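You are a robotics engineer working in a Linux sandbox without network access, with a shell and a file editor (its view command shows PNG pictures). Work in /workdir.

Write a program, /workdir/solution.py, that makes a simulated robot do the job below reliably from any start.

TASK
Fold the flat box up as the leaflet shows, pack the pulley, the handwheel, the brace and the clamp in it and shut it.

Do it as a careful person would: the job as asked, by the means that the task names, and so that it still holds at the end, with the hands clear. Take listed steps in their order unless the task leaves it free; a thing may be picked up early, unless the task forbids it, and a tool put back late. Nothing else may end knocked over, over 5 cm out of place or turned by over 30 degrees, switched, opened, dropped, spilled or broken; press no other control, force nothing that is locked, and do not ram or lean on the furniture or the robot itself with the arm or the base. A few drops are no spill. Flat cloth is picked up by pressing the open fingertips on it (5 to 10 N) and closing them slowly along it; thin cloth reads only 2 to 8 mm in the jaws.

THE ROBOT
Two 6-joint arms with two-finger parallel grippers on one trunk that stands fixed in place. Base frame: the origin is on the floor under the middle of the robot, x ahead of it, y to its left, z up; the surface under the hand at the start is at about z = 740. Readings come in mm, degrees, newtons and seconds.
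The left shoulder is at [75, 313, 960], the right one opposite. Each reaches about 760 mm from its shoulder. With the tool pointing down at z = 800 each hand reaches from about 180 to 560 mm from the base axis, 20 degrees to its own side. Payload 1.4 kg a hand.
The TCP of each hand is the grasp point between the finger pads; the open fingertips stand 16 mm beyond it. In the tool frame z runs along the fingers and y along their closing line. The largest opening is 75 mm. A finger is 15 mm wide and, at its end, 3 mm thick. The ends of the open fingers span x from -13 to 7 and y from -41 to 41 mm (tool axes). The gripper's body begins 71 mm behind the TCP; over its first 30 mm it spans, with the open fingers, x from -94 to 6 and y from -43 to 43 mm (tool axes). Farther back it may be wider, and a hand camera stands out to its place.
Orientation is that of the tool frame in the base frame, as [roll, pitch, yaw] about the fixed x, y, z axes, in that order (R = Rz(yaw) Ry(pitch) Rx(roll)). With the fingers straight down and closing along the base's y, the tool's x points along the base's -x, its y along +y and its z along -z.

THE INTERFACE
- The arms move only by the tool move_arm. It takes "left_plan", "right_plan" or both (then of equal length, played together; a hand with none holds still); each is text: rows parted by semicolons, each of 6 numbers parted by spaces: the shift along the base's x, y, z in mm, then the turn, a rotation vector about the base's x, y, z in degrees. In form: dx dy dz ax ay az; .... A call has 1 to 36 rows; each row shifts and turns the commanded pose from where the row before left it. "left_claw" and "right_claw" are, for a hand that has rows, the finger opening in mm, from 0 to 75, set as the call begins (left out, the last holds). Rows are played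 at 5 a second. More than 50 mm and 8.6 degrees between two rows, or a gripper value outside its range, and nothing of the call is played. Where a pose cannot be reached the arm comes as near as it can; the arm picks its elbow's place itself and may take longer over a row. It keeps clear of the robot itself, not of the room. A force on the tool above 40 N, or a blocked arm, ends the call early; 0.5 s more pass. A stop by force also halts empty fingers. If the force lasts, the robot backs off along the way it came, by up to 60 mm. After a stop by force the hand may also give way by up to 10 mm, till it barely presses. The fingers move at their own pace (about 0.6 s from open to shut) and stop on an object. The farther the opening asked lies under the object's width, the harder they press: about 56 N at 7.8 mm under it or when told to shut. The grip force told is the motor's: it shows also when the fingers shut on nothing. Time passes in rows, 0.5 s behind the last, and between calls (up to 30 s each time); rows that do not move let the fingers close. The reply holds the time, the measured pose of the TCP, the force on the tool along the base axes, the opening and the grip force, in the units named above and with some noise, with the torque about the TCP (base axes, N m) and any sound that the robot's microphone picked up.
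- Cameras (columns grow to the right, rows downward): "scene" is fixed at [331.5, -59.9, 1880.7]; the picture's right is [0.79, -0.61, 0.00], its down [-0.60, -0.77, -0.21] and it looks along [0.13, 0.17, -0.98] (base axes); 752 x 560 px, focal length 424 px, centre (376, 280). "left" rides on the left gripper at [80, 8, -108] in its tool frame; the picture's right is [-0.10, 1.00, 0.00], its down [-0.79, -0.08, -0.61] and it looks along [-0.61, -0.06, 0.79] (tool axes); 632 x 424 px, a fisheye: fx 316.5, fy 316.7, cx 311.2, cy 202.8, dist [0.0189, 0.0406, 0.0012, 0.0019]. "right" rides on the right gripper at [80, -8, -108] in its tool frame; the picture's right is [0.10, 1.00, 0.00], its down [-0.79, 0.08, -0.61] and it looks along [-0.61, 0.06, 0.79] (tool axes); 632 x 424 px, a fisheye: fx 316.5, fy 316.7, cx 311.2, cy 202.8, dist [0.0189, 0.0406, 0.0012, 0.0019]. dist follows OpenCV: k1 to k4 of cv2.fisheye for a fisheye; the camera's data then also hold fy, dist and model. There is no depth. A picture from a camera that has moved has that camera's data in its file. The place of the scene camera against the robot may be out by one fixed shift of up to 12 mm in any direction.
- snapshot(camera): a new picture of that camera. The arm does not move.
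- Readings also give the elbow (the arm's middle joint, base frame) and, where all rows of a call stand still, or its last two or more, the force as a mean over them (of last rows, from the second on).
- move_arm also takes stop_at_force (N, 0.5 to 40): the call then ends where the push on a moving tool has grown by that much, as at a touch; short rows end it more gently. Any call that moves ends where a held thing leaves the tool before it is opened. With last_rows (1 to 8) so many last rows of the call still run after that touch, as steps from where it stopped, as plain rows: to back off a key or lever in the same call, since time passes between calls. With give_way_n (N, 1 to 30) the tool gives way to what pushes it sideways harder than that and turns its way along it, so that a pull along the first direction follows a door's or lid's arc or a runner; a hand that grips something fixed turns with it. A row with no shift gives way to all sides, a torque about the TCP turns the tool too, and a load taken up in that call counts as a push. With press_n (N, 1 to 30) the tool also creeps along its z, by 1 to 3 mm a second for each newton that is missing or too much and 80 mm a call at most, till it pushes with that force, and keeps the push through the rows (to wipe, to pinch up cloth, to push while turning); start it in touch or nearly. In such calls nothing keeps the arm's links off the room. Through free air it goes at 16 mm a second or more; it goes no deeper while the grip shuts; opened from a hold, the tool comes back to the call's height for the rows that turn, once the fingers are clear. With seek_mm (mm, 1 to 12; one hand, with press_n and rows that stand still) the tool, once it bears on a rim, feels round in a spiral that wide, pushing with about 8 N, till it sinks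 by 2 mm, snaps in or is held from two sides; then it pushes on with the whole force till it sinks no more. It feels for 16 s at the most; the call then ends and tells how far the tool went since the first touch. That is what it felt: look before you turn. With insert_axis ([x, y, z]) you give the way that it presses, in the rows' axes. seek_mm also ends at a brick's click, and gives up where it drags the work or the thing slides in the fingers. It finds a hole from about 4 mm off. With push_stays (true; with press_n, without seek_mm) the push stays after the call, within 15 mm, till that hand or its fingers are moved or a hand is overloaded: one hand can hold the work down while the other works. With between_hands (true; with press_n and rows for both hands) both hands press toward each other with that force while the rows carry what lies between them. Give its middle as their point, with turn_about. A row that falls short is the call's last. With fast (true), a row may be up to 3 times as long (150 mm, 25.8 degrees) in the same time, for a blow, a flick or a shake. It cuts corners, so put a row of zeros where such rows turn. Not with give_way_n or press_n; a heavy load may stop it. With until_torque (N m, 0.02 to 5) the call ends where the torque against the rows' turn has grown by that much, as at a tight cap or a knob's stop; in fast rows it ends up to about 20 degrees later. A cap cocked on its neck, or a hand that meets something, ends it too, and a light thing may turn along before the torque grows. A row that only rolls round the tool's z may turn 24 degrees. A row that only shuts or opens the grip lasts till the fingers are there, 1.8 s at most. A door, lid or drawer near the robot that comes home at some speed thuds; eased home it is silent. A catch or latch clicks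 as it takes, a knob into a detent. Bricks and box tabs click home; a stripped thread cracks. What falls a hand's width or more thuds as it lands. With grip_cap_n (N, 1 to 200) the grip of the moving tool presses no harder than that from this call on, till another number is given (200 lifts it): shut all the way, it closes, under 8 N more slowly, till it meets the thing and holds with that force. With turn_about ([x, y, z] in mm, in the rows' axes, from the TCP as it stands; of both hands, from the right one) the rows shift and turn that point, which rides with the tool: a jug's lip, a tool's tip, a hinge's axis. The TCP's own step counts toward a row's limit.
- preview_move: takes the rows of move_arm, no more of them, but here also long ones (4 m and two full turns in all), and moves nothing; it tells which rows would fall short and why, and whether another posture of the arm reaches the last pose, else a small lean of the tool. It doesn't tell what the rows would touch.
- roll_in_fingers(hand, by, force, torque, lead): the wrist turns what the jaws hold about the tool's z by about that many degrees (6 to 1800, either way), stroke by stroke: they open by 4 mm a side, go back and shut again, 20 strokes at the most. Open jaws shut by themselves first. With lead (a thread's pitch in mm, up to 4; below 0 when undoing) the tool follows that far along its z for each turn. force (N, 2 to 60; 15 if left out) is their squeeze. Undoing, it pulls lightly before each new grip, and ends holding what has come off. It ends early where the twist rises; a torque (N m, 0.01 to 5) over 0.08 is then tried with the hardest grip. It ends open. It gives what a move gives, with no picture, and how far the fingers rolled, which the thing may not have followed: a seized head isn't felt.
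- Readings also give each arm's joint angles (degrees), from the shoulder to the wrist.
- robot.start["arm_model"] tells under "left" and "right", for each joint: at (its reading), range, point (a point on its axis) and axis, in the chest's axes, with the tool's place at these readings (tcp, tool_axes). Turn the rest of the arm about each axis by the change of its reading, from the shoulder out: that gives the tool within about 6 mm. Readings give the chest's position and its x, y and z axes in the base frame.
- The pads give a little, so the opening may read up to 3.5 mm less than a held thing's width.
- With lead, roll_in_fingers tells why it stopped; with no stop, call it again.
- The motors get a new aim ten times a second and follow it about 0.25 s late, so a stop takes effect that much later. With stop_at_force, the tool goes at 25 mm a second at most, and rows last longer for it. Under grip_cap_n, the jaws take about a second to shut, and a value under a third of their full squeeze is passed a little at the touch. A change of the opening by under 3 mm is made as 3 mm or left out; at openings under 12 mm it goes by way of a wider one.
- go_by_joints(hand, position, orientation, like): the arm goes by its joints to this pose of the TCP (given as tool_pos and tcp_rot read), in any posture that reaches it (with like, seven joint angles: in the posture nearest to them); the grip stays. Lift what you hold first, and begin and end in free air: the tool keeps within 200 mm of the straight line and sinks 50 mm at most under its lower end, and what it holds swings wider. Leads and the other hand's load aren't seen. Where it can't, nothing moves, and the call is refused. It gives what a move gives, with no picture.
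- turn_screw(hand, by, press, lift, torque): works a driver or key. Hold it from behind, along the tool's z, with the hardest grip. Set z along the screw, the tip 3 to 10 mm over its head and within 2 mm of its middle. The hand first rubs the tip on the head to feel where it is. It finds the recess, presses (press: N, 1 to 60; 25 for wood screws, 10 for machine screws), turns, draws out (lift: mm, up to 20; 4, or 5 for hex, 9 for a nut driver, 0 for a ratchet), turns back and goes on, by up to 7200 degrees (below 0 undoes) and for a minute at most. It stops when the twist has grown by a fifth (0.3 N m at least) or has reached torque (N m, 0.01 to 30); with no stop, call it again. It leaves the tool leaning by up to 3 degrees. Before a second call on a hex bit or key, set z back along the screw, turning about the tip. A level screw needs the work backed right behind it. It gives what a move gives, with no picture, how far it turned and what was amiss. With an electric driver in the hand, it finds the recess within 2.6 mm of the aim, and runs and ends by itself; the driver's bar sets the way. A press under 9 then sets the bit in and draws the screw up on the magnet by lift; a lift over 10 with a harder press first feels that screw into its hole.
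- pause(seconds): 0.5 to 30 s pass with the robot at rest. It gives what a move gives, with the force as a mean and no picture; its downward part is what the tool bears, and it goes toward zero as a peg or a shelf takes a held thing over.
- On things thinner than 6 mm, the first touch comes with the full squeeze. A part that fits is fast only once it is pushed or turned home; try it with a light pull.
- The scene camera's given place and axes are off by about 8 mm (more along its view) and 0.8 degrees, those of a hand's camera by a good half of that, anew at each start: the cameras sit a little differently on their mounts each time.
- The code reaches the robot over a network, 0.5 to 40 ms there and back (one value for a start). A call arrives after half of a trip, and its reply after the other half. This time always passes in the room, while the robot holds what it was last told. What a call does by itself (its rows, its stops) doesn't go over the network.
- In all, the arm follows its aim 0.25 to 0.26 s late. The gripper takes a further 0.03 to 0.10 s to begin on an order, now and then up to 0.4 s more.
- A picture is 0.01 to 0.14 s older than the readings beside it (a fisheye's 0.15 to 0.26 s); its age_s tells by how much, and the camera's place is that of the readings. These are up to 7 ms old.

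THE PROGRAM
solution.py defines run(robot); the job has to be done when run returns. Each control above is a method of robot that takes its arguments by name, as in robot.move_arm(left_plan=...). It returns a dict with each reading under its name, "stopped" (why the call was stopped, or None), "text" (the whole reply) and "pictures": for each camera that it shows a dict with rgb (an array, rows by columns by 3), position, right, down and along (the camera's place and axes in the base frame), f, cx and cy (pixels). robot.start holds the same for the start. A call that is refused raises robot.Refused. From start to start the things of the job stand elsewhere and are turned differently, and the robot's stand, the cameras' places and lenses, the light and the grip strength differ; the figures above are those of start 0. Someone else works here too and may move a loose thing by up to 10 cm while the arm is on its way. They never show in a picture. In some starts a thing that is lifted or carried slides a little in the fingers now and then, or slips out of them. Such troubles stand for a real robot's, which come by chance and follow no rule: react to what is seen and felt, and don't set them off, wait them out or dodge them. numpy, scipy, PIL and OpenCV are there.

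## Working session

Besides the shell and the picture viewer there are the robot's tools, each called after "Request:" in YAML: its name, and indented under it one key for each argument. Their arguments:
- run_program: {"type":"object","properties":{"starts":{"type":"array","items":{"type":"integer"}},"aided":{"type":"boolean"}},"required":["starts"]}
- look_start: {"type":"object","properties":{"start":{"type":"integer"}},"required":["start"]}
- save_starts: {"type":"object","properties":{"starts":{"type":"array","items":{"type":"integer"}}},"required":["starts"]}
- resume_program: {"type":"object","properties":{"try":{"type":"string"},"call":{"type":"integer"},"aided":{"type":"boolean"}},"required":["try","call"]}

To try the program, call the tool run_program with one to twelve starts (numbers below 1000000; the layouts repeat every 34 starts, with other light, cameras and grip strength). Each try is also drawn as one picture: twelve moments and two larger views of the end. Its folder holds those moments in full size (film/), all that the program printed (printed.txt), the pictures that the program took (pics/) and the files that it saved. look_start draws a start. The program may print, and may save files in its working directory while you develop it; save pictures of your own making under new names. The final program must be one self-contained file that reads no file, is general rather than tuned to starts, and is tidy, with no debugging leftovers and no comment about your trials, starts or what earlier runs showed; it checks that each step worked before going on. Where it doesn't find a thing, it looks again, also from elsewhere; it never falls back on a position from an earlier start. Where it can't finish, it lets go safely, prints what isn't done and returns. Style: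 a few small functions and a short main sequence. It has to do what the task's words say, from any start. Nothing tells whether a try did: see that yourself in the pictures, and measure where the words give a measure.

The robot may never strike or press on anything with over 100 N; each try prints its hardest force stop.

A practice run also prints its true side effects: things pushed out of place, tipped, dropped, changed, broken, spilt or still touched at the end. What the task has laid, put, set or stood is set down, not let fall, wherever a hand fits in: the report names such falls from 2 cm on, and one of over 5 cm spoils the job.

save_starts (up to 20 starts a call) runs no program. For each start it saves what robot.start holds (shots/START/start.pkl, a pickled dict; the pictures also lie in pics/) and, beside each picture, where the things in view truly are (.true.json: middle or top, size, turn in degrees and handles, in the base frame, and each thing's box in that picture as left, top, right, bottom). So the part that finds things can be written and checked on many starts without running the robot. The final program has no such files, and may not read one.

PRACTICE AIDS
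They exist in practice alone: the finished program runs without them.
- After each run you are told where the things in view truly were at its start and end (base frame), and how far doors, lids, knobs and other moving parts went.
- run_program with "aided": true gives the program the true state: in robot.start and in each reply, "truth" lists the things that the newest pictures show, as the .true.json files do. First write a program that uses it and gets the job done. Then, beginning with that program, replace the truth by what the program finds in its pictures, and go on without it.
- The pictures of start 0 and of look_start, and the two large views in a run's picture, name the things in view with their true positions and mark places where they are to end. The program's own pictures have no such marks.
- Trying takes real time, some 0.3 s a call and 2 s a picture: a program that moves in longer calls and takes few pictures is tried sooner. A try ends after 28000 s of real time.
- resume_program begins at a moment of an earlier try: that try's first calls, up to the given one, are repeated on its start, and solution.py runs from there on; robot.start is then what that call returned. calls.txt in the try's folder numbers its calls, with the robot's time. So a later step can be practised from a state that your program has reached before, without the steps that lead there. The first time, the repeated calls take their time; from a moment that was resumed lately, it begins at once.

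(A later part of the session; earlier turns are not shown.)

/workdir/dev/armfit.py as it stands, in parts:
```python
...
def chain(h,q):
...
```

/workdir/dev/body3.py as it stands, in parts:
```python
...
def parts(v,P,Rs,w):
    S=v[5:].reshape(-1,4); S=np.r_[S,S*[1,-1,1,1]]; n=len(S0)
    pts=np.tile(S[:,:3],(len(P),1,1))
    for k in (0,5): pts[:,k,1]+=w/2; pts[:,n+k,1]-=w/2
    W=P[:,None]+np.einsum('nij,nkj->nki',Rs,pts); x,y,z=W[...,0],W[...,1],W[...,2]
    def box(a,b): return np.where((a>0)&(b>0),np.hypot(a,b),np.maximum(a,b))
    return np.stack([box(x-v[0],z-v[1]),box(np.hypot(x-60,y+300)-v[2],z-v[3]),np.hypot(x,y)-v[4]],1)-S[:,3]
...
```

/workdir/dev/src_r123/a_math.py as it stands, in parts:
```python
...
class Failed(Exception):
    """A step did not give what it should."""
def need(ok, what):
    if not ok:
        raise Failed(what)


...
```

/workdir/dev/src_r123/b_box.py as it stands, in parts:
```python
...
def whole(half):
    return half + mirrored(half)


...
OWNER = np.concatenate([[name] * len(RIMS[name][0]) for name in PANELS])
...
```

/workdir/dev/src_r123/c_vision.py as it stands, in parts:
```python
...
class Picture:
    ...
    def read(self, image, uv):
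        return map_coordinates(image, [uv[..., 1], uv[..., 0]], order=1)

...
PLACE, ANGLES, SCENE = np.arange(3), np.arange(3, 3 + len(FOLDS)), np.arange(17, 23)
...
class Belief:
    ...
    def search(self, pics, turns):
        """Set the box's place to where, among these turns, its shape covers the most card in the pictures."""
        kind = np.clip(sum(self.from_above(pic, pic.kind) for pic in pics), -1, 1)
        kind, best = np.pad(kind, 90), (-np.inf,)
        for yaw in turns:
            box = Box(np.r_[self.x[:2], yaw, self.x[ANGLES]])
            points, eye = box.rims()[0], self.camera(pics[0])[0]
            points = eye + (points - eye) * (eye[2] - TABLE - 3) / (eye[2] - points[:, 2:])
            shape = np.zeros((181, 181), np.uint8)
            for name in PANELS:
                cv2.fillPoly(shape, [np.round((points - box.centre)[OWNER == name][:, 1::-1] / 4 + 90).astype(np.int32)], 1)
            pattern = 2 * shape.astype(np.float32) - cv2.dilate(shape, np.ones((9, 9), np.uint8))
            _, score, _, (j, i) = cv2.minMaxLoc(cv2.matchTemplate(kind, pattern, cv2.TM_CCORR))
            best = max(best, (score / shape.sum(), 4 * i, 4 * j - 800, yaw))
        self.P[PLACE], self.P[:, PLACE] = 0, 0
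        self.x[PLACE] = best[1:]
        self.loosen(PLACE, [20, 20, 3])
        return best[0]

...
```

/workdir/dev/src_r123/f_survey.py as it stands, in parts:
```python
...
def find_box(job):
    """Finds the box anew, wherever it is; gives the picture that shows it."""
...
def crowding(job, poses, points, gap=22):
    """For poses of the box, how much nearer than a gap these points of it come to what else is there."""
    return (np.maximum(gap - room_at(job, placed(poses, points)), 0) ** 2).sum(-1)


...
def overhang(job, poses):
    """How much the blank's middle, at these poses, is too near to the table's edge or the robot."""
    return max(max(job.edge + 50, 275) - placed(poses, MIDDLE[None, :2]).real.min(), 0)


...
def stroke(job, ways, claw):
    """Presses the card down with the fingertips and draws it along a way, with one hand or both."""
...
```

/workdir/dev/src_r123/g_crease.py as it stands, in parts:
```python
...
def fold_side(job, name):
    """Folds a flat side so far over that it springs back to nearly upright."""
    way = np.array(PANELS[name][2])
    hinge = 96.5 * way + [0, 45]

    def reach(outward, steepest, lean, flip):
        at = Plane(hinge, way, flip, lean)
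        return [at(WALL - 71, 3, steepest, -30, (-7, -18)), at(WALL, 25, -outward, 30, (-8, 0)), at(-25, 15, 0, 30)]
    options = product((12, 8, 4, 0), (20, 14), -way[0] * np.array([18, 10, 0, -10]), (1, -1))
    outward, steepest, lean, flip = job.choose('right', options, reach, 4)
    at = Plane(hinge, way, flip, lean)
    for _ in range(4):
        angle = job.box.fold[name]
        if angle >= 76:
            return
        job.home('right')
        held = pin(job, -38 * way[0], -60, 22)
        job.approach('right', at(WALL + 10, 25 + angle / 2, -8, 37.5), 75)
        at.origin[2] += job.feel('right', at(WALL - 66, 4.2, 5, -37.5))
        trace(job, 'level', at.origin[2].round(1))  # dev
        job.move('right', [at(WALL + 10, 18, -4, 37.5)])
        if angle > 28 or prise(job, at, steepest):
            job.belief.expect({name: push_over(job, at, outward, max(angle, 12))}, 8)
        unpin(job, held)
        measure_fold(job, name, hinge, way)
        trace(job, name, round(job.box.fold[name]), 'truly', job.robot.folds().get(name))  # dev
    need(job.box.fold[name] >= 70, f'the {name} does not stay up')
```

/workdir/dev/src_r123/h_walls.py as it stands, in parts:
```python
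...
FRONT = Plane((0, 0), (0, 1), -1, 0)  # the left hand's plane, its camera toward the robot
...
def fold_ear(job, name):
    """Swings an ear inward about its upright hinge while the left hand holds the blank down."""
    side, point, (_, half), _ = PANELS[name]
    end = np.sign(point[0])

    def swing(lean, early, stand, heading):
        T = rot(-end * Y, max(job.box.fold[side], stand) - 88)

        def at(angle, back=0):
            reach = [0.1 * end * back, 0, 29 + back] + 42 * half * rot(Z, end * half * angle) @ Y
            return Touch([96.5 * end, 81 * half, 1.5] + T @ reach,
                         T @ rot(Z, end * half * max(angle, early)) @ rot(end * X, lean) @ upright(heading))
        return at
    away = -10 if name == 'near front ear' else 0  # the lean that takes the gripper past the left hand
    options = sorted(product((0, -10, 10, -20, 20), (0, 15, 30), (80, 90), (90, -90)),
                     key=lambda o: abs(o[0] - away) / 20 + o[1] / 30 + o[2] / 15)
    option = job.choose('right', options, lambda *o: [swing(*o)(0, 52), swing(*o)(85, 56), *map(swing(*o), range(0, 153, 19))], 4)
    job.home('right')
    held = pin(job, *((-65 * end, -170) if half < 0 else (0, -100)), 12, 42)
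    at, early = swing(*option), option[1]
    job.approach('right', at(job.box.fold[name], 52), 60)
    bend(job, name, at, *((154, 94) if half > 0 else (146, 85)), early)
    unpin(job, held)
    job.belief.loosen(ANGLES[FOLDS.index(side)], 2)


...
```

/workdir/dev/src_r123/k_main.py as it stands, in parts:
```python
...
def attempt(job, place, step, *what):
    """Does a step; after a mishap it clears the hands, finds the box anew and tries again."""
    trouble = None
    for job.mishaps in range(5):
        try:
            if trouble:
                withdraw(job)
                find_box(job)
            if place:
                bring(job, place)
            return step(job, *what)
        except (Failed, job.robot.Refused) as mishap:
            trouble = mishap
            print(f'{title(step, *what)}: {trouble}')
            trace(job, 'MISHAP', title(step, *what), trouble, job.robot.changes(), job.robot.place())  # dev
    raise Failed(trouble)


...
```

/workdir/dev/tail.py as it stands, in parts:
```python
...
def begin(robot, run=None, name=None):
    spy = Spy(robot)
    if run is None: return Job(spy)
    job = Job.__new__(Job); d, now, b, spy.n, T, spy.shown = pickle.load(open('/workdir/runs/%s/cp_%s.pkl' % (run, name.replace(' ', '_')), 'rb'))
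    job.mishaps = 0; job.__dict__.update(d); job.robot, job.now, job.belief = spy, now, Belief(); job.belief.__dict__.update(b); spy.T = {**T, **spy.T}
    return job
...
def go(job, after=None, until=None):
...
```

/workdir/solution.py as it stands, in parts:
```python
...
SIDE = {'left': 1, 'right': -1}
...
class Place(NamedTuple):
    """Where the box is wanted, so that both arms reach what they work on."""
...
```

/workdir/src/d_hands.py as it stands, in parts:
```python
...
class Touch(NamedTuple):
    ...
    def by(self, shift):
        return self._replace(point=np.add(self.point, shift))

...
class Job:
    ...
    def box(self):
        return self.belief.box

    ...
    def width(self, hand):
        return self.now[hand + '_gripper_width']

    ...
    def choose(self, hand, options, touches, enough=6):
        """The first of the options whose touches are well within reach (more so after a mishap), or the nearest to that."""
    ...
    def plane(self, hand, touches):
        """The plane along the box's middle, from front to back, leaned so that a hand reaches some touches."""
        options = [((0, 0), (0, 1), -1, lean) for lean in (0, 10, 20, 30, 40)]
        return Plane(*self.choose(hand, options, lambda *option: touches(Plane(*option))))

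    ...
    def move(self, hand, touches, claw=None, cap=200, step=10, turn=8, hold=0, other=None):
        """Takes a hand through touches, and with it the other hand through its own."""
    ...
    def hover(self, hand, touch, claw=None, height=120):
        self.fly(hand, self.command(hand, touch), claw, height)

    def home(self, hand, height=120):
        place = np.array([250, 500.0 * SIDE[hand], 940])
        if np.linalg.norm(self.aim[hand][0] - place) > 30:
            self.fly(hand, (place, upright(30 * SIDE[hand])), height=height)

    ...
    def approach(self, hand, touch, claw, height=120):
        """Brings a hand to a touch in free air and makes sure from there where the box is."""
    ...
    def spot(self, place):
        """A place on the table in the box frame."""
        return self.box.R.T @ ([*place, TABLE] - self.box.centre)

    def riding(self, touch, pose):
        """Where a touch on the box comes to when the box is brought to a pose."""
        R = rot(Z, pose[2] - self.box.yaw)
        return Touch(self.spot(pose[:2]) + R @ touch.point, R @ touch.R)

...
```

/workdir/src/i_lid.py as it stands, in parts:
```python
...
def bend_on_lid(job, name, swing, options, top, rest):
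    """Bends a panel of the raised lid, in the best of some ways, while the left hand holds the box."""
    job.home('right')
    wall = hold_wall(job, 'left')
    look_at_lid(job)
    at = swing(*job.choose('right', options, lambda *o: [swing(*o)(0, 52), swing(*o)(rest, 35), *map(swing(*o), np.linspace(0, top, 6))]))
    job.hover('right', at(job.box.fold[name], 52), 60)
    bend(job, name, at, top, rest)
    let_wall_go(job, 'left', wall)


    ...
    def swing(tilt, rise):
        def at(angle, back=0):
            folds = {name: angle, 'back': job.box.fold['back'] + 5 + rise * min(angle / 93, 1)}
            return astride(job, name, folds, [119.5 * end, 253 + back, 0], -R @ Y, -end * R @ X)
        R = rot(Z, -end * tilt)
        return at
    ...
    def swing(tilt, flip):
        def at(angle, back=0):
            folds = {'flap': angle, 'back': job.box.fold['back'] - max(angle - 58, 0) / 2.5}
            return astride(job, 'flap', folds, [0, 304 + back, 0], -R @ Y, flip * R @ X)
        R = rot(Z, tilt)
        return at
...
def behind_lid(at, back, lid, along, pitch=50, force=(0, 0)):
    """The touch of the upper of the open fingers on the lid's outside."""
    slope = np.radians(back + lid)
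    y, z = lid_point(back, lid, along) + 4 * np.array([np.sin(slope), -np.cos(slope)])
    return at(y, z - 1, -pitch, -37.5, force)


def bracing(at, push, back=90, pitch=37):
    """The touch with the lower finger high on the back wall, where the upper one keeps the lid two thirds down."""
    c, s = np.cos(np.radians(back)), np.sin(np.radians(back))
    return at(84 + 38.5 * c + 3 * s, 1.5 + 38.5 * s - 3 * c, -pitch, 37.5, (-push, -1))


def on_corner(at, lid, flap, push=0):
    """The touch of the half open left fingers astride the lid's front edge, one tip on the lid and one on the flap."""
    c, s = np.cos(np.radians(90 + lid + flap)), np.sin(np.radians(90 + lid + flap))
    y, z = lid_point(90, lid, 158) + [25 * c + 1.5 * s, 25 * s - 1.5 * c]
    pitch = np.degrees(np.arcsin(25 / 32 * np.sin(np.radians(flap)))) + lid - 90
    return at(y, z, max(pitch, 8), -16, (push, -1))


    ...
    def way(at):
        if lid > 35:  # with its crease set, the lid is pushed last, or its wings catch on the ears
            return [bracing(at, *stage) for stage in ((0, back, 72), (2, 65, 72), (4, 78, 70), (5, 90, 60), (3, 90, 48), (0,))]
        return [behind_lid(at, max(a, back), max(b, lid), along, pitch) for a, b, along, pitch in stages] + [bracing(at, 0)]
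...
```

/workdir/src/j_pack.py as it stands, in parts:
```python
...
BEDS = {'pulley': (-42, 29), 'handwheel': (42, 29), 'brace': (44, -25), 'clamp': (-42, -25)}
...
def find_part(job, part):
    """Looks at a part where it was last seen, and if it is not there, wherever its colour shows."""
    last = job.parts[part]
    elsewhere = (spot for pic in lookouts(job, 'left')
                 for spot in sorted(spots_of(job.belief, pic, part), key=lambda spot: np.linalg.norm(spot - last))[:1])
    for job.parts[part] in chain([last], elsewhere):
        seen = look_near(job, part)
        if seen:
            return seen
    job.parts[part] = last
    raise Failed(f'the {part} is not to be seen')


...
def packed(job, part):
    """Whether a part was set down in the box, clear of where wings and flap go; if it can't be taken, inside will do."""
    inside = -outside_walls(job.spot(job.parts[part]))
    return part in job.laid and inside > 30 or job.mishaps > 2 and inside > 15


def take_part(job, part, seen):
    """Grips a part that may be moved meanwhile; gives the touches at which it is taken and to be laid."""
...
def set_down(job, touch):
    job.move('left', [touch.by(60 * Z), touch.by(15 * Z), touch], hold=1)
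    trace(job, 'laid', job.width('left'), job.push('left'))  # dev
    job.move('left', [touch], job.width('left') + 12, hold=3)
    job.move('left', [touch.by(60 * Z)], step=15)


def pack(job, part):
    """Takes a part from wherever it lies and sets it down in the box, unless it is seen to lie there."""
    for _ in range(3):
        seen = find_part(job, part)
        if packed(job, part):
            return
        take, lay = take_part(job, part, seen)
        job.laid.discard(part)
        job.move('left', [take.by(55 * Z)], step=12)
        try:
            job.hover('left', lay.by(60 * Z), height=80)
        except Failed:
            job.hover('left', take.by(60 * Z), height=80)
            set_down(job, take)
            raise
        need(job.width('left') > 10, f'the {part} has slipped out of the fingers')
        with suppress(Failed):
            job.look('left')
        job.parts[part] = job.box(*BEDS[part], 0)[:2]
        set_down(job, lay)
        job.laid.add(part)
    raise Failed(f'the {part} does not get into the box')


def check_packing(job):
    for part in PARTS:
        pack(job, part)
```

```bash
cd /workdir && python3 - <<'EOF'
p='src/j_pack.py'; s=open(p).read()
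old=s[s.index("def pack(job"):s.index("def check_packing")]
new='''def bring_over(job, take, lay):
    """Carries a part to over its bed; if the hand can't get there or the box has gone, it puts the part back."""
    was = job.belief.x[PLACE]
    job.move('left', [take.by(55 * Z)], step=12)
    try:
        job.approach('left', lay.by(60 * Z), None, 80)
    except Failed:
        job.hover('left', job.riding(take, was).by(60 * Z), height=80)
        set_down(job, job.riding(take, was))
        raise


def pack(job, part):
    """Takes a part from wherever it lies and sets it down in the box, unless it is seen to lie there."""
    for _ in range(3):
        seen = find_part(job, part)
        if packed(job, part):
            return
        take, lay = take_part(job, part, seen)
        job.laid.discard(part)
        bring_over(job, take, lay)
        need(job.width('left') > 10, f'the {part} has slipped out of the fingers')
        job.parts[part] = job.box(*BEDS[part], 0)[:2]
        set_down(job, lay)
        job.laid.add(part)
    raise Failed(f'the {part} does not get into the box')


'''
s=s.replace(old,new); open(p,'w').write(s)
p='src/k_main.py'; s=open(p).read()
s=s.replace("""                find_box(job)
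""","""                find_box(job)
                job.home('right')
""")
open(p,'w').write(s)
EOF
grep "== pack handwheel" runs/126_start1380/log.txt | cut -c1-60; sed -n 480,488p runs/126_start1380/calls.txt
cat > dev/e127.py <<'EOF'
def run(robot):
    job = begin(robot, '126_start1380', 'pack handwheel')
    go(job, 'pack handwheel')
EOF
sh dev/mk.sh dev/e127.py
```

```text
480 == pack handwheel t=1144 [ 347.6  -80.8 -179.1] {'front'
480 1138.9 s move_arm
481 1140.4 s move_arm
482 1143.1 s move_arm
483 1144.2 s pause
484 1144.2 s snapshot
485 1146.9 s move_arm
486 1148.0 s pause
487 1148.0 s snapshot
488 1150.6 s move_arm
```

Request:
resume_program:
  try: "126_start1380"
  call: 484
  aided: true

```text
start 1380: the program ran to its end; ended at 1429 s after 149 calls; force stops 0; side effects: none; picture: runs/127_start1380/film.png
truly, at the start (base frame, mm): flat box middle [472.0, -234.0, 741.0], turned -158.0 degrees; pulley middle [520.0, 214.0, 753.0], turned -114.0 degrees; flat box inside top [473.0, -236.0, 743.0], turned -158.0 degrees; handwheel middle [489.0, 143.0, 753.0], turned -104.0 degrees; brace middle [592.0, 183.0, 753.0], turned -122.0 degrees; clamp middle [560.0, 111.0, 753.0], turned -89.0 degrees; flat box right front ear middle [320.0, -176.0, 741.0], turned to -0.0 degrees (shut 90.0, open 0.0); flat box inner wall middle [412.0, -83.0, 741.0], turned to -0.0 degrees (shut 90.0, open 0.0); flat box wall top middle [422.0, -108.0, 741.0], turned to -0.0 degrees (shut 90.0, open 0.0); flat box front wall middle [432.0, -133.0, 741.0], turned to -0.0 degrees (shut 90.0, open 0.0); flat box right side middle [360.0, -279.0, 741.0], turned to 0.0 degrees (shut 90.0, open 0.0); flat box left front ear middle [544.0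, -87.0, 741.0], turned to -0.0 degrees (shut 90.0, open 0.0); flat box right back ear middle [400.0, -379.0, 741.0], turned to 0.0 degrees (shut 90.0, open 0.0); flat box left side middle [584.0, -190.0, 741.0], turned to 0.0 degrees (shut 90.0, open 0.0); flat box back wall middle [512.0, -335.0, 741.0], turned to -0.0 degrees (shut 90.0, open 0.0); fan carrier middle [636.0, 489.0, 764.0], turned 0.0 degrees
truly, at the end (base frame, mm): flat box middle [346.0, -76.0, 741.0], turned 180.0 degrees; pulley middle [401.0, -105.0, 752.0], turned 108.0 degrees; flat box inside top [346.0, -77.0, 743.0], turned 180.0 degrees; handwheel middle [318.0, -99.0, 752.0], turned -154.0 degrees; brace middle [314.0, -51.0, 752.0], turned 172.0 degrees; clamp middle [389.0, -49.0, 752.0], turned -120.0 degrees; flat box right back ear middle [276.0, -156.0, 766.0], turned to 89.6 degrees (shut 90.0, open 0.0); flat box back wall middle [345.0, -161.0, 766.0], turned to 87.5 degrees (shut 90.0, open 0.0); folded teal t-shirt middle [461.0, -791.0, 771.0], turned -89.0 degrees; folded teal t-shirt middle [469.0, -787.0, 750.0], turned -91.0 degrees; fan carrier middle [636.0, 489.0, 764.0], turned 0.0 degrees
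truly, parts that move: flat box right front ear turns from 90 (shut) to 0 (open) degrees: -0 at the start, -16.6 to 145.4 on the way, 89.6 at the end; flat box inner wall turns from 90 (shut) to 0 (open) degrees: -0 at the start, -0 to 108.8 on the way, 91.2 at the end; flat box wall top turns from 90 (shut) to 0 (open) degrees: -0 at the start, -0.3 to 96.7 on the way, 87.9 at the end; flat box front wall turns from 90 (shut) to 0 (open) degrees: -0 at the start, -0.2 to 90.6 on the way, 89.4 at the end; flat box right side turns from 90 (shut) to 0 (open) degrees: 0 at the start, 0 to 142.3 on the way, 89.6 at the end; flat box left front ear turns from 90 (shut) to 0 (open) degrees: -0 at the start, -1.5 to 145.6 on the way, 89.6 at the end; flat box right back ear turns from 90 (shut) to 0 (open) degrees: 0 at the start, -16.6 to 154.6 on the way, 89.6 at the end; flat box left side turns from 90 (shut) to 0 (open) degrees: 0 at the start, 0 to 135 on the way, 89.6 at the end
pack brace: the box is not as expected
pack clamp: the box has been moved
```

```bash
cd /workdir && grep -E "look |MISHAP|==|laid|gape" runs/127_start1380/moves.txt | cut -c1-150 | head -40
```

```text
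495 look left 0.00/3 [ 359.7  -84.4 -179.8] err [113.3  81.7 -35.7] {'back': (43, 34), 'lid': (9, 13), 'flap': (50, 58), 'near wing': (97, 90)}
497 laid 39.0 [-2.2  0.7 -0.3]
499 MISHAP pack brace the box is not as expected  [ 246. -166. -144.]
502 look scene 0.73/3 [ 257.2 -169.  -145.2] err [11.2 -3.  -1.2] {'flap': (55, 58), 'near wing': (95, 90), 'far wing': (85, 91)}
505 look left 0.86/0.5 [ 256.8 -168.8 -145.3] err [10.5 -2.5 -1. ] {'near wing': (94, 90), 'far wing': (86, 91)}
512 look left 0.87/0.5 [ 356.9  -81.1 -180.3] err [11.1 -3.7 -1.1] {'near wing': (94, 90), 'far wing': (86, 91)}
524 look left 0.87/0.5 [ 357.5  -82.  -180.3] err [11.7 -4.6 -1.1] {'near wing': (94, 90), 'far wing': (86, 91)}
525 laid 39.0 [ 1.  -0.4 -1. ]
530 == pack brace t=1229 [ 345.8  -77.4 -179.2] {'front': 89, 'rim': 89, 'inner': 90, 'back': 34, 'lid': 12, 'flap': 58, 'near side': 89, 'far side': 
542 look left 0.78/3 [ 289.8 -115.4 -165.5] err [11.5 -4.5 -1.7] {'near wing': (94, 90), 'far wing': (86, 91)}
544 laid 24.4 [-3.2  0.8 -0.4]
546 MISHAP pack clamp the box has been moved  [ 278. -111. -164.]
549 look scene 0.79/3 [ 290.2 -114.4 -165.2] err [12.2 -3.4 -1.2] {'near wing': (95, 90), 'far wing': (86, 91)}
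552 look left 0.88/0.5 [ 289.8 -114.9 -165.2] err [11.5 -4.2 -1.2] {'near wing': (94, 90), 'far wing': (87, 91)}
559 look left 0.89/0.5 [ 357.3  -80.8 -180.2] err [11.9 -4.6 -1.1] {'near wing': (94, 90), 'far wing': (87, 91)}
571 look left 0.90/0.5 [ 357.6  -81.5 -180.1] err [12.2 -5.3 -1.1] {'near wing': (94, 90), 'far wing': (87, 91)}
572 laid 24.7 [-1.7  1.  -1.3]
577 == pack clamp t=1308 [ 345.3  -76.2 -179.1] {'front': 89, 'rim': 88, 'inner': 91, 'back': 34, 'lid': 12, 'flap': 58, 'near side': 89, 'far side': 
589 == check packing t=1320 [ 345.3  -76.2 -179.1] {'front': 89, 'rim': 88, 'inner': 91, 'back': 34, 'lid': 12, 'flap': 58, 'near side': 89, 'far side
593 look right 0.96/0.5 [ 361.1  -81.6 -179.7] err [16.1 -5.6 -0.7] {'near wing': (94, 90), 'far wing': (87, 91)}
593 gape 134.5 45.8
596 look left 0.87/0.5 [ 360.   -81.4 -179.7] err [14.7 -5.1 -0.5] {'near wing': (94, 90), 'far wing': (88, 91)}
604 look left 1.00/0.5 [ 359.  -83. -180.] err [13.7 -6.  -0.6] {'near wing': (94, 90), 'far wing': (88, 91)}
620 look right 0.88/0.5 [ 359.6  -81.6 -180.9] err [14.  -6.  -0.5] {'lid': (91, 95)}
620 gape 2.1 182.2
628 look right 0.98/0.5 [ 359.1  -81.8 -180.9] err [13.5 -6.1 -0.6] {'lid': (91, 95), 'flap': (88, 85)}
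628 gape 1.8 182.4
628 == shut t=1424 [345.6 -75.7 179.6] {'front': 89, 'rim': 88, 'inner': 91, 'back': 88, 'lid': 95, 'flap': 85, 'near side': 90, 'far side': 90, 'near
```

```bash
cd /workdir && cat > dev/final.sh <<'EOF'
cd /workdir; cat src/*.py | grep -v '# dev$' > solution.py; python3 -m py_compile solution.py
EOF
sh dev/final.sh; wc -l solution.py; grep -n -E "trace|told|imwrite|open\(|truth|robot\.T|\.folds\(|\.place\(|changes" solution.py; awk 'length>120{print FILENAME": "FNR": "length}' solution.py | wc -l; grep -v '# dev$' -n src/*.py | awk -F: '{l=$0; sub(/^[^:]*:[^:]*:/,"",l); if (length(l)>120) print $1":"$2": "l}'; python3 -m pyflakes solution.py 2>&1 | head; python3 - <<'EOF'
import ast, re, collections
src=open('/workdir/solution.py').read(); t=ast.parse(src)
names=collections.Counter(re.findall(r'[A-Za-z_]\w*',src))
for n in ast.walk(t):
    if isinstance(n,(ast.FunctionDef,ast.ClassDef)) and names[n.name]<2: print('unused',n.name)
for n in t.body:
    if isinstance(n,ast.Assign):
        for x in ast.walk(n.targets[0]):
            if isinstance(x,ast.Name) and names[x.id]<2: print('unused',x.id)
    if isinstance(n,(ast.Import,ast.ImportFrom)):
        for a in n.names:
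            if names[a.asname or a.name]<2: print('unused import',a.name)
for f in ast.walk(t):
    if isinstance(f,ast.FunctionDef):
        st={x.id for x in ast.walk(f) if isinstance(x,ast.Name) and isinstance(x.ctx,ast.Store)}|{a.arg for a in f.args.args}
        ld={x.id for x in ast.walk(f) if isinstance(x,ast.Name) and isinstance(x.ctx,ast.Load)}
        if st-ld-{'_','self'}: print(f.name, st-ld)
print(sorted(((f.end_lineno-f.lineno+1,f.name) for f in ast.walk(t) if isinstance(f,ast.FunctionDef)),reverse=True)[:12])
EOF
```

```text
1800 solution.py
23
src/b_box.py:17:     'inner': ('rim', (0, -139), (0, -1), whole([(37, -186), (38, -189), (68, -189), (69, -186), (91, -186), (94, -139)])),
src/c_vision.py:251:                 cv2.fillPoly(shape, [np.round((points - box.centre)[OWNER == name][:, 1::-1] / 4 + 90).astype(np.int32)], 1)
src/c_vision.py:276:         for spread, sought, doubt in ((0.5, given, 0), (6, given, 0.04), (None, given, 0.08), (3, given + any_fold, 0.2)):
src/d_hands.py:92:         """The first of the options whose touches are well within reach (more so after a mishap), or the nearest to that."""
src/f_survey.py:170:     stroke(job, {hand: way(*job.choose(hand, product([hand], (10, 0, 20, -12, 30, -24, 43)), way, 10)) for hand in SIDE}, 0)
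src/f_survey.py:209:             return [Touch(job.spot(at) + z * Z, R) for at, z in ((start, 60), (start, 8), (end, 8), (end - 25 * way, 70))]
src/f_survey.py:223:         return crowding(job, np.linspace(here, here + shift, 8), points, 50).mean() + 200 * overhang(job, here + shift - 15 * X)
src/g_crease.py:31:         job.move('right', [at(inner, 3, 0, -33, (0, -6)), at(inner, 3, 0, -37.5), at(inner + 2, 22, -4, -37.5)], 75, step=8)
src/g_crease.py:39:         job.move('right', [at(inner, level, pitch, -width / 2, (-1, -16), width / 2 - 26) for width in np.linspace(75, 68, 9)],
src/g_crease.py:51:         job.move('right', [pinned(pitch + (goal - pitch) * k, width - k) for k in (0.25, 0.5, 0.75, 1)], width - squeeze, cap=15)
src/g_crease.py:90:     job.move('right', [at(WALL + 10, 20, -outward, 30), on_panel(at, angle, outward, 0).by(7 * at.way + 3 * Z)], 60, step=8)
src/h_walls.py:47:     option = job.choose('right', options, lambda *o: [swing(*o)(0, 52), swing(*o)(85, 56), *map(swing(*o), range(0, 153, 19))], 4)
src/h_walls.py:132:         return FRONT(-84 - (80 + out) * c, max((80 + out) * s - 3 * c, 0) + 8 * c * c, 55 - angle / 15, 0, (2 * s, 2 * s * c))
src/h_walls.py:144:     """The touch of the inner finger on the inner wall, along from the top of the front wall, at these angles of both."""
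src/h_walls.py:147:     y, z = [-84 - 48.5 * np.cos(wall) - along * np.cos(angle), 3 + 48.5 * np.sin(wall) + along * np.sin(angle)] - 3 * normal
src/h_walls.py:161:     """Squeezes the inner wall against the outer one, and strokes it down with less and less squeeze till its tabs click."""
src/i_lid.py:38:     """The touch with a panel between the fingers at these folds; point and the tool's axes are given on the flat blank."""
src/i_lid.py:48:     at = swing(*job.choose('right', options, lambda *o: [swing(*o)(0, 52), swing(*o)(rest, 35), *map(swing(*o), np.linspace(0, top, 6))]))
src/i_lid.py:107:     """Pushes the back wall upright and the lid well down while the left fingers stop the box; gives the right hand's plane."""
src/i_lid.py:114:             return [bracing(at, *stage) for stage in ((0, back, 72), (2, 65, 72), (4, 78, 70), (5, 90, 60), (3, 90, 48), (0,))]
src/i_lid.py:115:         return [behind_lid(at, max(a, back), max(b, lid), along, pitch) for a, b, along, pitch in stages] + [bracing(at, 0)]
src/i_lid.py:145:     job.move('left', [on_corner(at, 75, 115, 7), on_corner(at, 79.5, 108, 5)], step=4, hold=1, other=[brace(6), brace(3)])
src/j_pack.py:108:     """Whether a part was set down in the box, clear of where wings and flap go; if it can't be taken, inside will do."""
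python3.13: No module named pyflakes
unused run
touches {'width'}
[(31, 'bite'), (30, 'outline'), (26, 'play'), (26, 'fit'), (25, 'roll_front'), (25, 'fold_side'), (24, 'match'), (24, 'fold_ear'), (23, '__init__'), (21, 'tuck_in'), (21, 'push_over'), (21, 'lower_lid')]
```

```bash
cd /workdir && cp solution.py /tmp/before.py && python3 - <<'EOF'
def sub(p,*pairs):
    p='src/'+p; s=open(p).read()
    for a,b in pairs:
        assert s.count(a)==1,(p,a)
        s=s.replace(a,b)
    open(p,'w').write(s)
sub('b_box.py',("(0, -1), whole([(37, -186),","(0, -1),\n              whole([(37, -186),"))
sub('c_vision.py',
("""            shape = np.zeros((181, 181), np.uint8)
""","""            corners = np.round((points - box.centre)[:, 1::-1] / 4 + 90).astype(np.int32)
            shape = np.zeros((181, 181), np.uint8)
"""),
("[np.round((points - box.centre)[OWNER == name][:, 1::-1] / 4 + 90).astype(np.int32)]","[corners[OWNER == name]]"),
("""        for spread, sought, doubt in ((0.5, given, 0), (6, given, 0.04), (None, given, 0.08), (3, given + any_fold, 0.2)):
""","""        stages = (0.5, given, 0), (6, given, 0.04), (None, given, 0.08), (3, given + any_fold, 0.2)
        for spread, sought, doubt in stages:
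"""))
sub('d_hands.py',('"""The first of the options whose touches are well within reach (more so after a mishap), or the nearest to that."""',
'"""The first option whose touches are well within reach (more so after a mishap), or the nearest to that."""'))
sub('f_survey.py',
("""    stroke(job, {hand: way(*job.choose(hand, product([hand], (10, 0, 20, -12, 30, -24, 43)), way, 10)) for hand in SIDE}, 0)
""","""    leans = 10, 0, 20, -12, 30, -24, 43
    stroke(job, {hand: way(*job.choose(hand, product([hand], leans), way, 10)) for hand in SIDE}, 0)
"""),
("job.spot(at) + z * Z, R) for at, z in","job.spot(at) + z * Z, R)\n                    for at, z in"),
("""        return crowding(job, np.linspace(here, here + shift, 8), points, 50).mean() + 200 * overhang(job, here + shift - 15 * X)
""","""        way = np.linspace(here, here + shift, 8)
        return crowding(job, way, points, 50).mean() + 200 * overhang(job, here + shift - 15 * X)
"""))
sub('g_crease.py',
("at(inner + 2, 22, -4, -37.5)], 75, step=8)","at(inner + 2, 22, -4, -37.5)],\n                 75, step=8)"),
("width / 2 - 26) for width in np.linspace(75, 68, 9)],\n                 55, cap=10)","width / 2 - 26)\n                           for width in np.linspace(75, 68, 9)], 55, cap=10)"),
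("(0.25, 0.5, 0.75, 1)], width - squeeze, cap=15)","(0.25, 0.5, 0.75, 1)],\n                 width - squeeze, cap=15)"),
("by(7 * at.way + 3 * Z)], 60, step=8)","by(7 * at.way + 3 * Z)],\n             60, step=8)"))
sub('h_walls.py',
("""    away = -10 if name""","""
    def reach(*option):
        at = swing(*option)
        return [at(0, 52), at(85, 56), *map(at, range(0, 153, 19))]
    away = -10 if name"""),
("lambda *o: [swing(*o)(0, 52), swing(*o)(85, 56), *map(swing(*o), range(0, 153, 19))], 4)","reach, 4)"),
("""            reach = [0.1 * end * back""","""            grasp = [0.1 * end * back"""),("+ T @ reach,","+ T @ grasp,"),
("""        return FRONT(-84 - (80 + out) * c, max((80 + out) * s - 3 * c, 0) + 8 * c * c, 55 - angle / 15, 0, (2 * s, 2 * s * c))
""","""        y, z = -84 - (80 + out) * c, max((80 + out) * s - 3 * c, 0) + 8 * c * c
        return FRONT(y, z, 55 - angle / 15, 0, (2 * s, 2 * s * c))
"""),
('"""The touch of the inner finger on the inner wall, along from the top of the front wall, at these angles of both."""',
 '"""The inner finger\'s touch on the inner wall, along from the front wall\'s top, at these angles of both."""'),
("""    y, z = [-84 - 48.5 * np.cos(wall) - along * np.cos(angle), 3 + 48.5 * np.sin(wall) + along * np.sin(angle)] - 3 * normal
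    return at(y, z, pitch,""","""    y, z = -84 - 48.5 * np.cos(wall) - along * np.cos(angle), 3 + 48.5 * np.sin(wall) + along * np.sin(angle)
    return at(*([y, z] - 3 * normal), pitch,"""),
('"""Squeezes the inner wall against the outer one, and strokes it down with less and less squeeze till its tabs click."""',
 '"""Squeezes the inner wall to the outer one, and strokes it down with ever less squeeze till its tabs click."""'))
sub('i_lid.py',
('"""The touch with a panel between the fingers at these folds; point and the tool\'s axes are given on the flat blank."""',
 '"""The touch with a panel between the fingers at these folds; point and tool axes are given on the flat blank."""'),
("""holds the box.\"\"\"
    job.home('right')
""","""holds the box.\"\"\"
    def reach(*option):
        at = swing(*option)
        return [at(0, 52), at(rest, 35), *map(at, np.linspace(0, top, 6))]
    job.home('right')
"""),
("lambda *o: [swing(*o)(0, 52), swing(*o)(rest, 35), *map(swing(*o), np.linspace(0, top, 6))]))","reach))"),
('"""Pushes the back wall upright and the lid well down while the left fingers stop the box; gives the right hand\'s plane."""',
 '"""Pushes the back wall up and the lid well down while the left hand stops the box; gives the right\'s plane."""'),
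("bracing(at, *stage) for stage in ((0, back, 72)","bracing(at, *stage)\n                    for stage in ((0, back, 72)"),
("""        return [behind_lid(at, max(a, back), max(b, lid), along, pitch) for a, b, along, pitch in stages] + [bracing(at, 0)]
""","""        pushes = [behind_lid(at, max(a, back), max(b, lid), along, pitch) for a, b, along, pitch in stages]
        return pushes + [bracing(at, 0)]
"""),
("on_corner(at, 79.5, 108, 5)], step=4, hold=1, other","on_corner(at, 79.5, 108, 5)], step=4, hold=1,\n             other"))
sub('j_pack.py',
('"""Whether a part was set down in the box, clear of where wings and flap go; if it can\'t be taken, inside will do."""',
 '"""Whether a part was set down in the box, clear of wings and flap; if it can\'t be taken, inside will do."""'),
("""    for job.parts[part] in chain([last], elsewhere):
""","""    for spot in chain([last], elsewhere):
        job.parts[part] = spot
"""))
sub('k_main.py',("""    for job.mishaps in range(5):
""","""    for mishaps in range(5):
        job.mishaps = mishaps
"""))
EOF
sh dev/final.sh; awk 'length>120{print FNR": "length}' solution.py; diff /tmp/before.py solution.py | grep -c '^>' ; grep -n -P "\s+$" solution.py | head -3; python3 - <<'EOF'
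s=open('/workdir/solution.py').read().split('\n')
for i,l in enumerate(s):
    if '#' in l and not l.startswith('# ---'): print(i+1, l[l.index('#'):])
print('\n'.join(s[:8])); print('...'); print('\n'.join(s[-82:]))
EOF
```

```text
51
63 # N m per radian
100 # of a gripper
147 # name: parent, a point on the hinge, the way the panel lies from it, outline (all on the flat blank)
224 # the corner of a fingertip that tops it in the hand camera's picture
313 # joint offsets, foot and lengths, camera mount, play
315 # the share of the box's outline that a picture has to bear out
520 # where that tip is on the closing line
521 # how far from it, along that line, the push acts
548 # mm per N that the fingers yield unseen by the motors
549 # how far friction keeps each joint behind its aim
696 # a picture is older than its readings, so the arm has to be at rest
807 # of the flat blank
808 # the fingertips' push onto the card, and along it
823 # with its walls up, it looks much the same turned half round
900 # how far inside the table's edge it has to be
901 # more points of the box frame that need room
902 # how x, y and yaw go together where it has to keep clear of something
961 # the fingertips slip and give a little
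1048 # from a side's hinge to its edge
1137 # the finger may be on the table already
1196 # the left hand's plane, its camera toward the robot
1208 # the best guess if it gets away
1238 # the lean that takes the gripper past the left hand
1251 # the planes in which each hand may take a wall by its faces: the near side wall, and the double front wall
1513 # with its crease set, the lid is pushed last, or its wings catch on the ears
1539 # the best guess if it gets away
1579 # a part seen from above, as a test on points x + iy around its middle
1587 # where a part may be taken: the point between the fingers, their closing direction, its tolerance, the width
1596 # its outer side, from its tip
"""Folds the flat box, packs the four parts and shuts it.

Box frame: origin at the middle of the box's floor on the table, +y toward the lid, z up.
Lengths are in mm, angles in degrees, forces in N.
"""
import re
from contextlib import suppress
from functools import partial
...


# ---------------------------------------------------------------- the job

FIRST = Place(345, -200, 180, 60)
INSIDE = Place(410, -200, 180, 172)
EARS = Place(365, -220, 180, 92, tuple((x, -235) for x in (-40, 0, 40, 90)))
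LEFT = Place(360, -80, 180, 92, ((-40, 440), (40, 440)))
TURNED = Place(458, -80, 131, 110, give=(0.12, 1, 0.13))
STEPS = [(None, survey), (None, pull_clear), (FIRST, calibrate_left),
         (FIRST, fold_side, 'far side'), (INSIDE, fold_side, 'near side'),
         *((EARS, fold_ear, f'{end} {half} ear') for half in ('front', 'back') for end in ('far', 'near')),
         (EARS, raise_front), (LEFT, roll_front), (LEFT, raise_lid),
         (TURNED, fold_wing, 'far wing'), (TURNED, fold_wing, 'near wing'), (LEFT, fold_flap), (LEFT, press_rim),
         *((LEFT, pack, part) for part in PARTS), (LEFT, check_packing), (LEFT, shut)]


def bring(job, place):
    """Brings the box to a place unless it is there."""
    if place not in job.places:
        job.places[place] = free_pose(job, place)
    for _ in range(6):
        miss = job.places[place] - job.belief.x[PLACE]
        if abs(miss[0]) < 14 and abs(miss[1]) < 30 and abs(wrap(miss[2])) < 8:
            return
        if job.box.fold['near side'] > 65:
            carry(job, 'left' if job.belief.locked else 'right', job.places[place])
        else:
            slide(job, job.places[place])
    raise Failed('the box does not get to its place')


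def withdraw(job):
    """Lets go of what the hands hold or press, and takes them clear of the box."""
    for hand in ('right', 'left'):
        p, R = job.reading(hand)
        if p[2] < TABLE + 150 or job.width(hand) > 1 and job.grip(hand) > 3:
            grip = {hand + '_claw': min(job.width(hand) + 20, 75), 'grip_cap_n': 200}
            job.play({hand: [(p, R)] * 3 + [(p - 45 * R[:, 2] + 25 * Z, R)]}, 12, 8, 0, **grip)
    for hand in SIDE:
        with suppress(Failed):
            job.home(hand, 240)
    for hand in SIDE:
        job.home(hand, 240)


def attempt(job, place, step, *what):
    """Does a step; after a mishap it clears the hands, finds the box anew and tries again."""
    trouble = None
    for mishaps in range(5):
        job.mishaps = mishaps
        try:
            if trouble:
                withdraw(job)
                find_box(job)
                job.home('right')
            if place:
                bring(job, place)
            return step(job, *what)
        except (Failed, job.robot.Refused) as mishap:
            trouble = mishap
            print(f'{title(step, *what)}: {trouble}')
    raise Failed(trouble)


def title(step, *what):
    return ' '.join([step.__name__.replace('_', ' '), *what])


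def run(robot):
    job, todo = Job(robot), list(STEPS)
    try:
        while todo:
            attempt(job, *todo[0])
            todo.pop(0)
    except Failed:
        print('Not done:', ', '.join(title(*step[1:]) for step in todo))
    try:
        withdraw(job)
    except (Failed, robot.Refused) as trouble:
        print('The hands are not clear:', trouble)
```

```bash
cd /workdir; ls; wc -l solution.py; cat dev/final.sh; cat src/k_main.py
```

```text
__pycache__
dev
log.txt
moves.txt
pics
runs
shots
solution.py
src
start0
view
1822 solution.py
cd /workdir; cat src/*.py | grep -v '# dev$' > solution.py; python3 -m py_compile solution.py


# ---------------------------------------------------------------- the job

FIRST = Place(345, -200, 180, 60)
INSIDE = Place(410, -200, 180, 172)
EARS = Place(365, -220, 180, 92, tuple((x, -235) for x in (-40, 0, 40, 90)))
LEFT = Place(360, -80, 180, 92, ((-40, 440), (40, 440)))
TURNED = Place(458, -80, 131, 110, give=(0.12, 1, 0.13))
STEPS = [(None, survey), (None, pull_clear), (FIRST, calibrate_left),
         (FIRST, fold_side, 'far side'), (INSIDE, fold_side, 'near side'),
         *((EARS, fold_ear, f'{end} {half} ear') for half in ('front', 'back') for end in ('far', 'near')),
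         (EARS, raise_front), (LEFT, roll_front), (LEFT, raise_lid),
         (TURNED, fold_wing, 'far wing'), (TURNED, fold_wing, 'near wing'), (LEFT, fold_flap), (LEFT, press_rim),
         *((LEFT, pack, part) for part in PARTS), (LEFT, check_packing), (LEFT, shut)]


def bring(job, place):
    """Brings the box to a place unless it is there."""
    if place not in job.places:
        job.places[place] = free_pose(job, place)
    for _ in range(6):
        miss = job.places[place] - job.belief.x[PLACE]
        if abs(miss[0]) < 14 and abs(miss[1]) < 30 and abs(wrap(miss[2])) < 8:
            return
        if job.box.fold['near side'] > 65:
            carry(job, 'left' if job.belief.locked else 'right', job.places[place])
        else:
            slide(job, job.places[place])
    raise Failed('the box does not get to its place')


def withdraw(job):
    """Lets go of what the hands hold or press, and takes them clear of the box."""
    for hand in ('right', 'left'):
        p, R = job.reading(hand)
        if p[2] < TABLE + 150 or job.width(hand) > 1 and job.grip(hand) > 3:
            grip = {hand + '_claw': min(job.width(hand) + 20, 75), 'grip_cap_n': 200}
            job.play({hand: [(p, R)] * 3 + [(p - 45 * R[:, 2] + 25 * Z, R)]}, 12, 8, 0, **grip)
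    for hand in SIDE:
        with suppress(Failed):
            job.home(hand, 240)
    for hand in SIDE:
        job.home(hand, 240)


def attempt(job, place, step, *what):
    """Does a step; after a mishap it clears the hands, finds the box anew and tries again."""
    trouble = None
    for mishaps in range(5):
        job.mishaps = mishaps
        try:
            if trouble:
                withdraw(job)
                find_box(job)
                job.home('right')
            if place:
                bring(job, place)
            return step(job, *what)
        except (Failed, job.robot.Refused) as mishap:
            trouble = mishap
            print(f'{title(step, *what)}: {trouble}')
            trace(job, 'MISHAP', title(step, *what), trouble, job.robot.changes(), job.robot.place())  # dev
    raise Failed(trouble)


def title(step, *what):
    return ' '.join([step.__name__.replace('_', ' '), *what])


def run(robot):
    job, todo = Job(robot), list(STEPS)
    try:
        while todo:
            attempt(job, *todo[0])
            todo.pop(0)
    except Failed:
        print('Not done:', ', '.join(title(*step[1:]) for step in todo))
    try:
        withdraw(job)
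    except (Failed, robot.Refused) as trouble:
        print('The hands are not clear:', trouble)
```

```bash
cd /workdir; grep -n "class Place" -A 16 solution.py; sed -n 1,60p solution.py; grep -n "open(\|truth\|trace\|pickle\|np.load\|print(" solution.py
```

```text
895:class Place(NamedTuple):
896-    """Where the box is wanted, so that both arms reach what they work on."""
897-    x: float
898-    y: float
899-    yaw: float
900-    inset: float  # how far inside the table's edge it has to be
901-    extra: tuple = ()  # more points of the box frame that need room
902-    give: tuple = (0, 1, 0)  # how x, y and yaw go together where it has to keep clear of something
903-
904-
905-def free_pose(job, place):
906-    """The free pose that is nearest to a wanted place."""
907-    aside = np.arange(-240, 121, 4)
908-    poses = place[:3] + np.outer(aside, place.give)
909-    poses[:, 0] = np.maximum(poses[:, 0], job.edge + place.inset)
910-    return poses[(5 * crowding(job, poses, footprint(job, place.extra)) + aside ** 2 / 4).argmin()]
911-
"""Folds the flat box, packs the four parts and shuts it.

Box frame: origin at the middle of the box's floor on the table, +y toward the lid, z up.
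Lengths are in mm, angles in degrees, forces in N.
"""
import re
from contextlib import suppress
from functools import partial
from itertools import chain, product
from typing import NamedTuple

import cv2
import numpy as np
from scipy.ndimage import map_coordinates
from scipy.spatial.transform import Rotation

X, Y, Z = np.eye(3)
TABLE = 740.0
SIDE = {'left': 1, 'right': -1}
OTHER = {'left': 'right', 'right': 'left'}
DOWN = np.diag([-1.0, 1.0, -1.0])


class Failed(Exception):
    """A step did not give what it should."""


def need(ok, what):
    if not ok:
        raise Failed(what)


# ---------------------------------------------------------------- geometry and arm model

def rot(axis, deg):
    x, y, z = axis
    K = np.array([[0, -z, y], [z, 0, -x], [-y, x, 0]]) / np.sqrt(x * x + y * y + z * z)
    a = np.radians(deg)
    return np.eye(3) + np.sin(a) * K + (1 - np.cos(a)) * K @ K


def turned(v):
    a = np.linalg.norm(v)
    return rot(v, a) if a > 1e-9 else np.eye(3)


def rotvec(R):
    return np.degrees(Rotation.from_matrix(R).as_rotvec())


def wrap(deg):
    return (deg + 180) % 360 - 180


def upright(yaw):
    """The tool pointing down, its fingers closing along the direction yaw + 90."""
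    return rot(Z, yaw) @ DOWN


WRIST_TO_TCP = np.array([44, 0, 166.3])
875:def footprint(job, extra=()):
910:    return poses[(5 * crowding(job, poses, footprint(job, place.extra)) + aside ** 2 / 4).argmin()]
925:    here, points = job.belief.x[PLACE], footprint(job)
1015:    here, points = job.belief.x[PLACE], footprint(job)
1279:    here, points = job.belief.x[PLACE], footprint(job)
1803:            print(f'{title(step, *what)}: {trouble}')
1818:        print('Not done:', ', '.join(title(*step[1:]) for step in todo))
1822:        print('The hands are not clear:', trouble)
```

```bash
cd /workdir; python3 - <<'E'
p='src/k_main.py'
s=open(p).read()
s=s.replace("FIRST = Place(345, -200, 180, 60)\n","FIRST = Place(345, -200, 180, 60)  # for the far side wall\n")
s=s.replace("INSIDE = Place(410, -200, 180, 172)\n","INSIDE = Place(410, -200, 180, 172)  # for the near side wall, farther from the robot\n")
s=s.replace("for x in (-40, 0, 40, 90)))\n","for x in (-40, 0, 40, 90)))  # for the ears and the front\n")
s=s.replace("LEFT = Place(360, -80, 180, 92, ((-40, 440), (40, 440)))\n","LEFT = Place(360, -80, 180, 92, ((-40, 440), (40, 440)))  # for the rim, the lid and the packing\n")
s=s.replace("give=(0.12, 1, 0.13))\n","give=(0.12, 1, 0.13))  # for the wings of the lid\n")
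open(p,'w').write(s)
E
sh dev/final.sh; awk 'length>120' solution.py; sed -n 1755,1772p solution.py; python3 -m pyflakes solution.py 2>&1 | head; md5sum solution.py; cp solution.py dev/solution_final_a.py
```

```text
         (TURNED, fold_wing, 'far wing'), (TURNED, fold_wing, 'near wing'), (LEFT, fold_flap), (LEFT, press_rim),
         *((LEFT, pack, part) for part in PARTS), (LEFT, check_packing), (LEFT, shut)]


def bring(job, place):
    """Brings the box to a place unless it is there."""
    if place not in job.places:
        job.places[place] = free_pose(job, place)
    for _ in range(6):
        miss = job.places[place] - job.belief.x[PLACE]
        if abs(miss[0]) < 14 and abs(miss[1]) < 30 and abs(wrap(miss[2])) < 8:
            return
        if job.box.fold['near side'] > 65:
            carry(job, 'left' if job.belief.locked else 'right', job.places[place])
        else:
            slide(job, job.places[place])
    raise Failed('the box does not get to its place')

python3.13: No module named pyflakes
64e1d2f589019d9f0cfa8bbb4f628eec  solution.py
```

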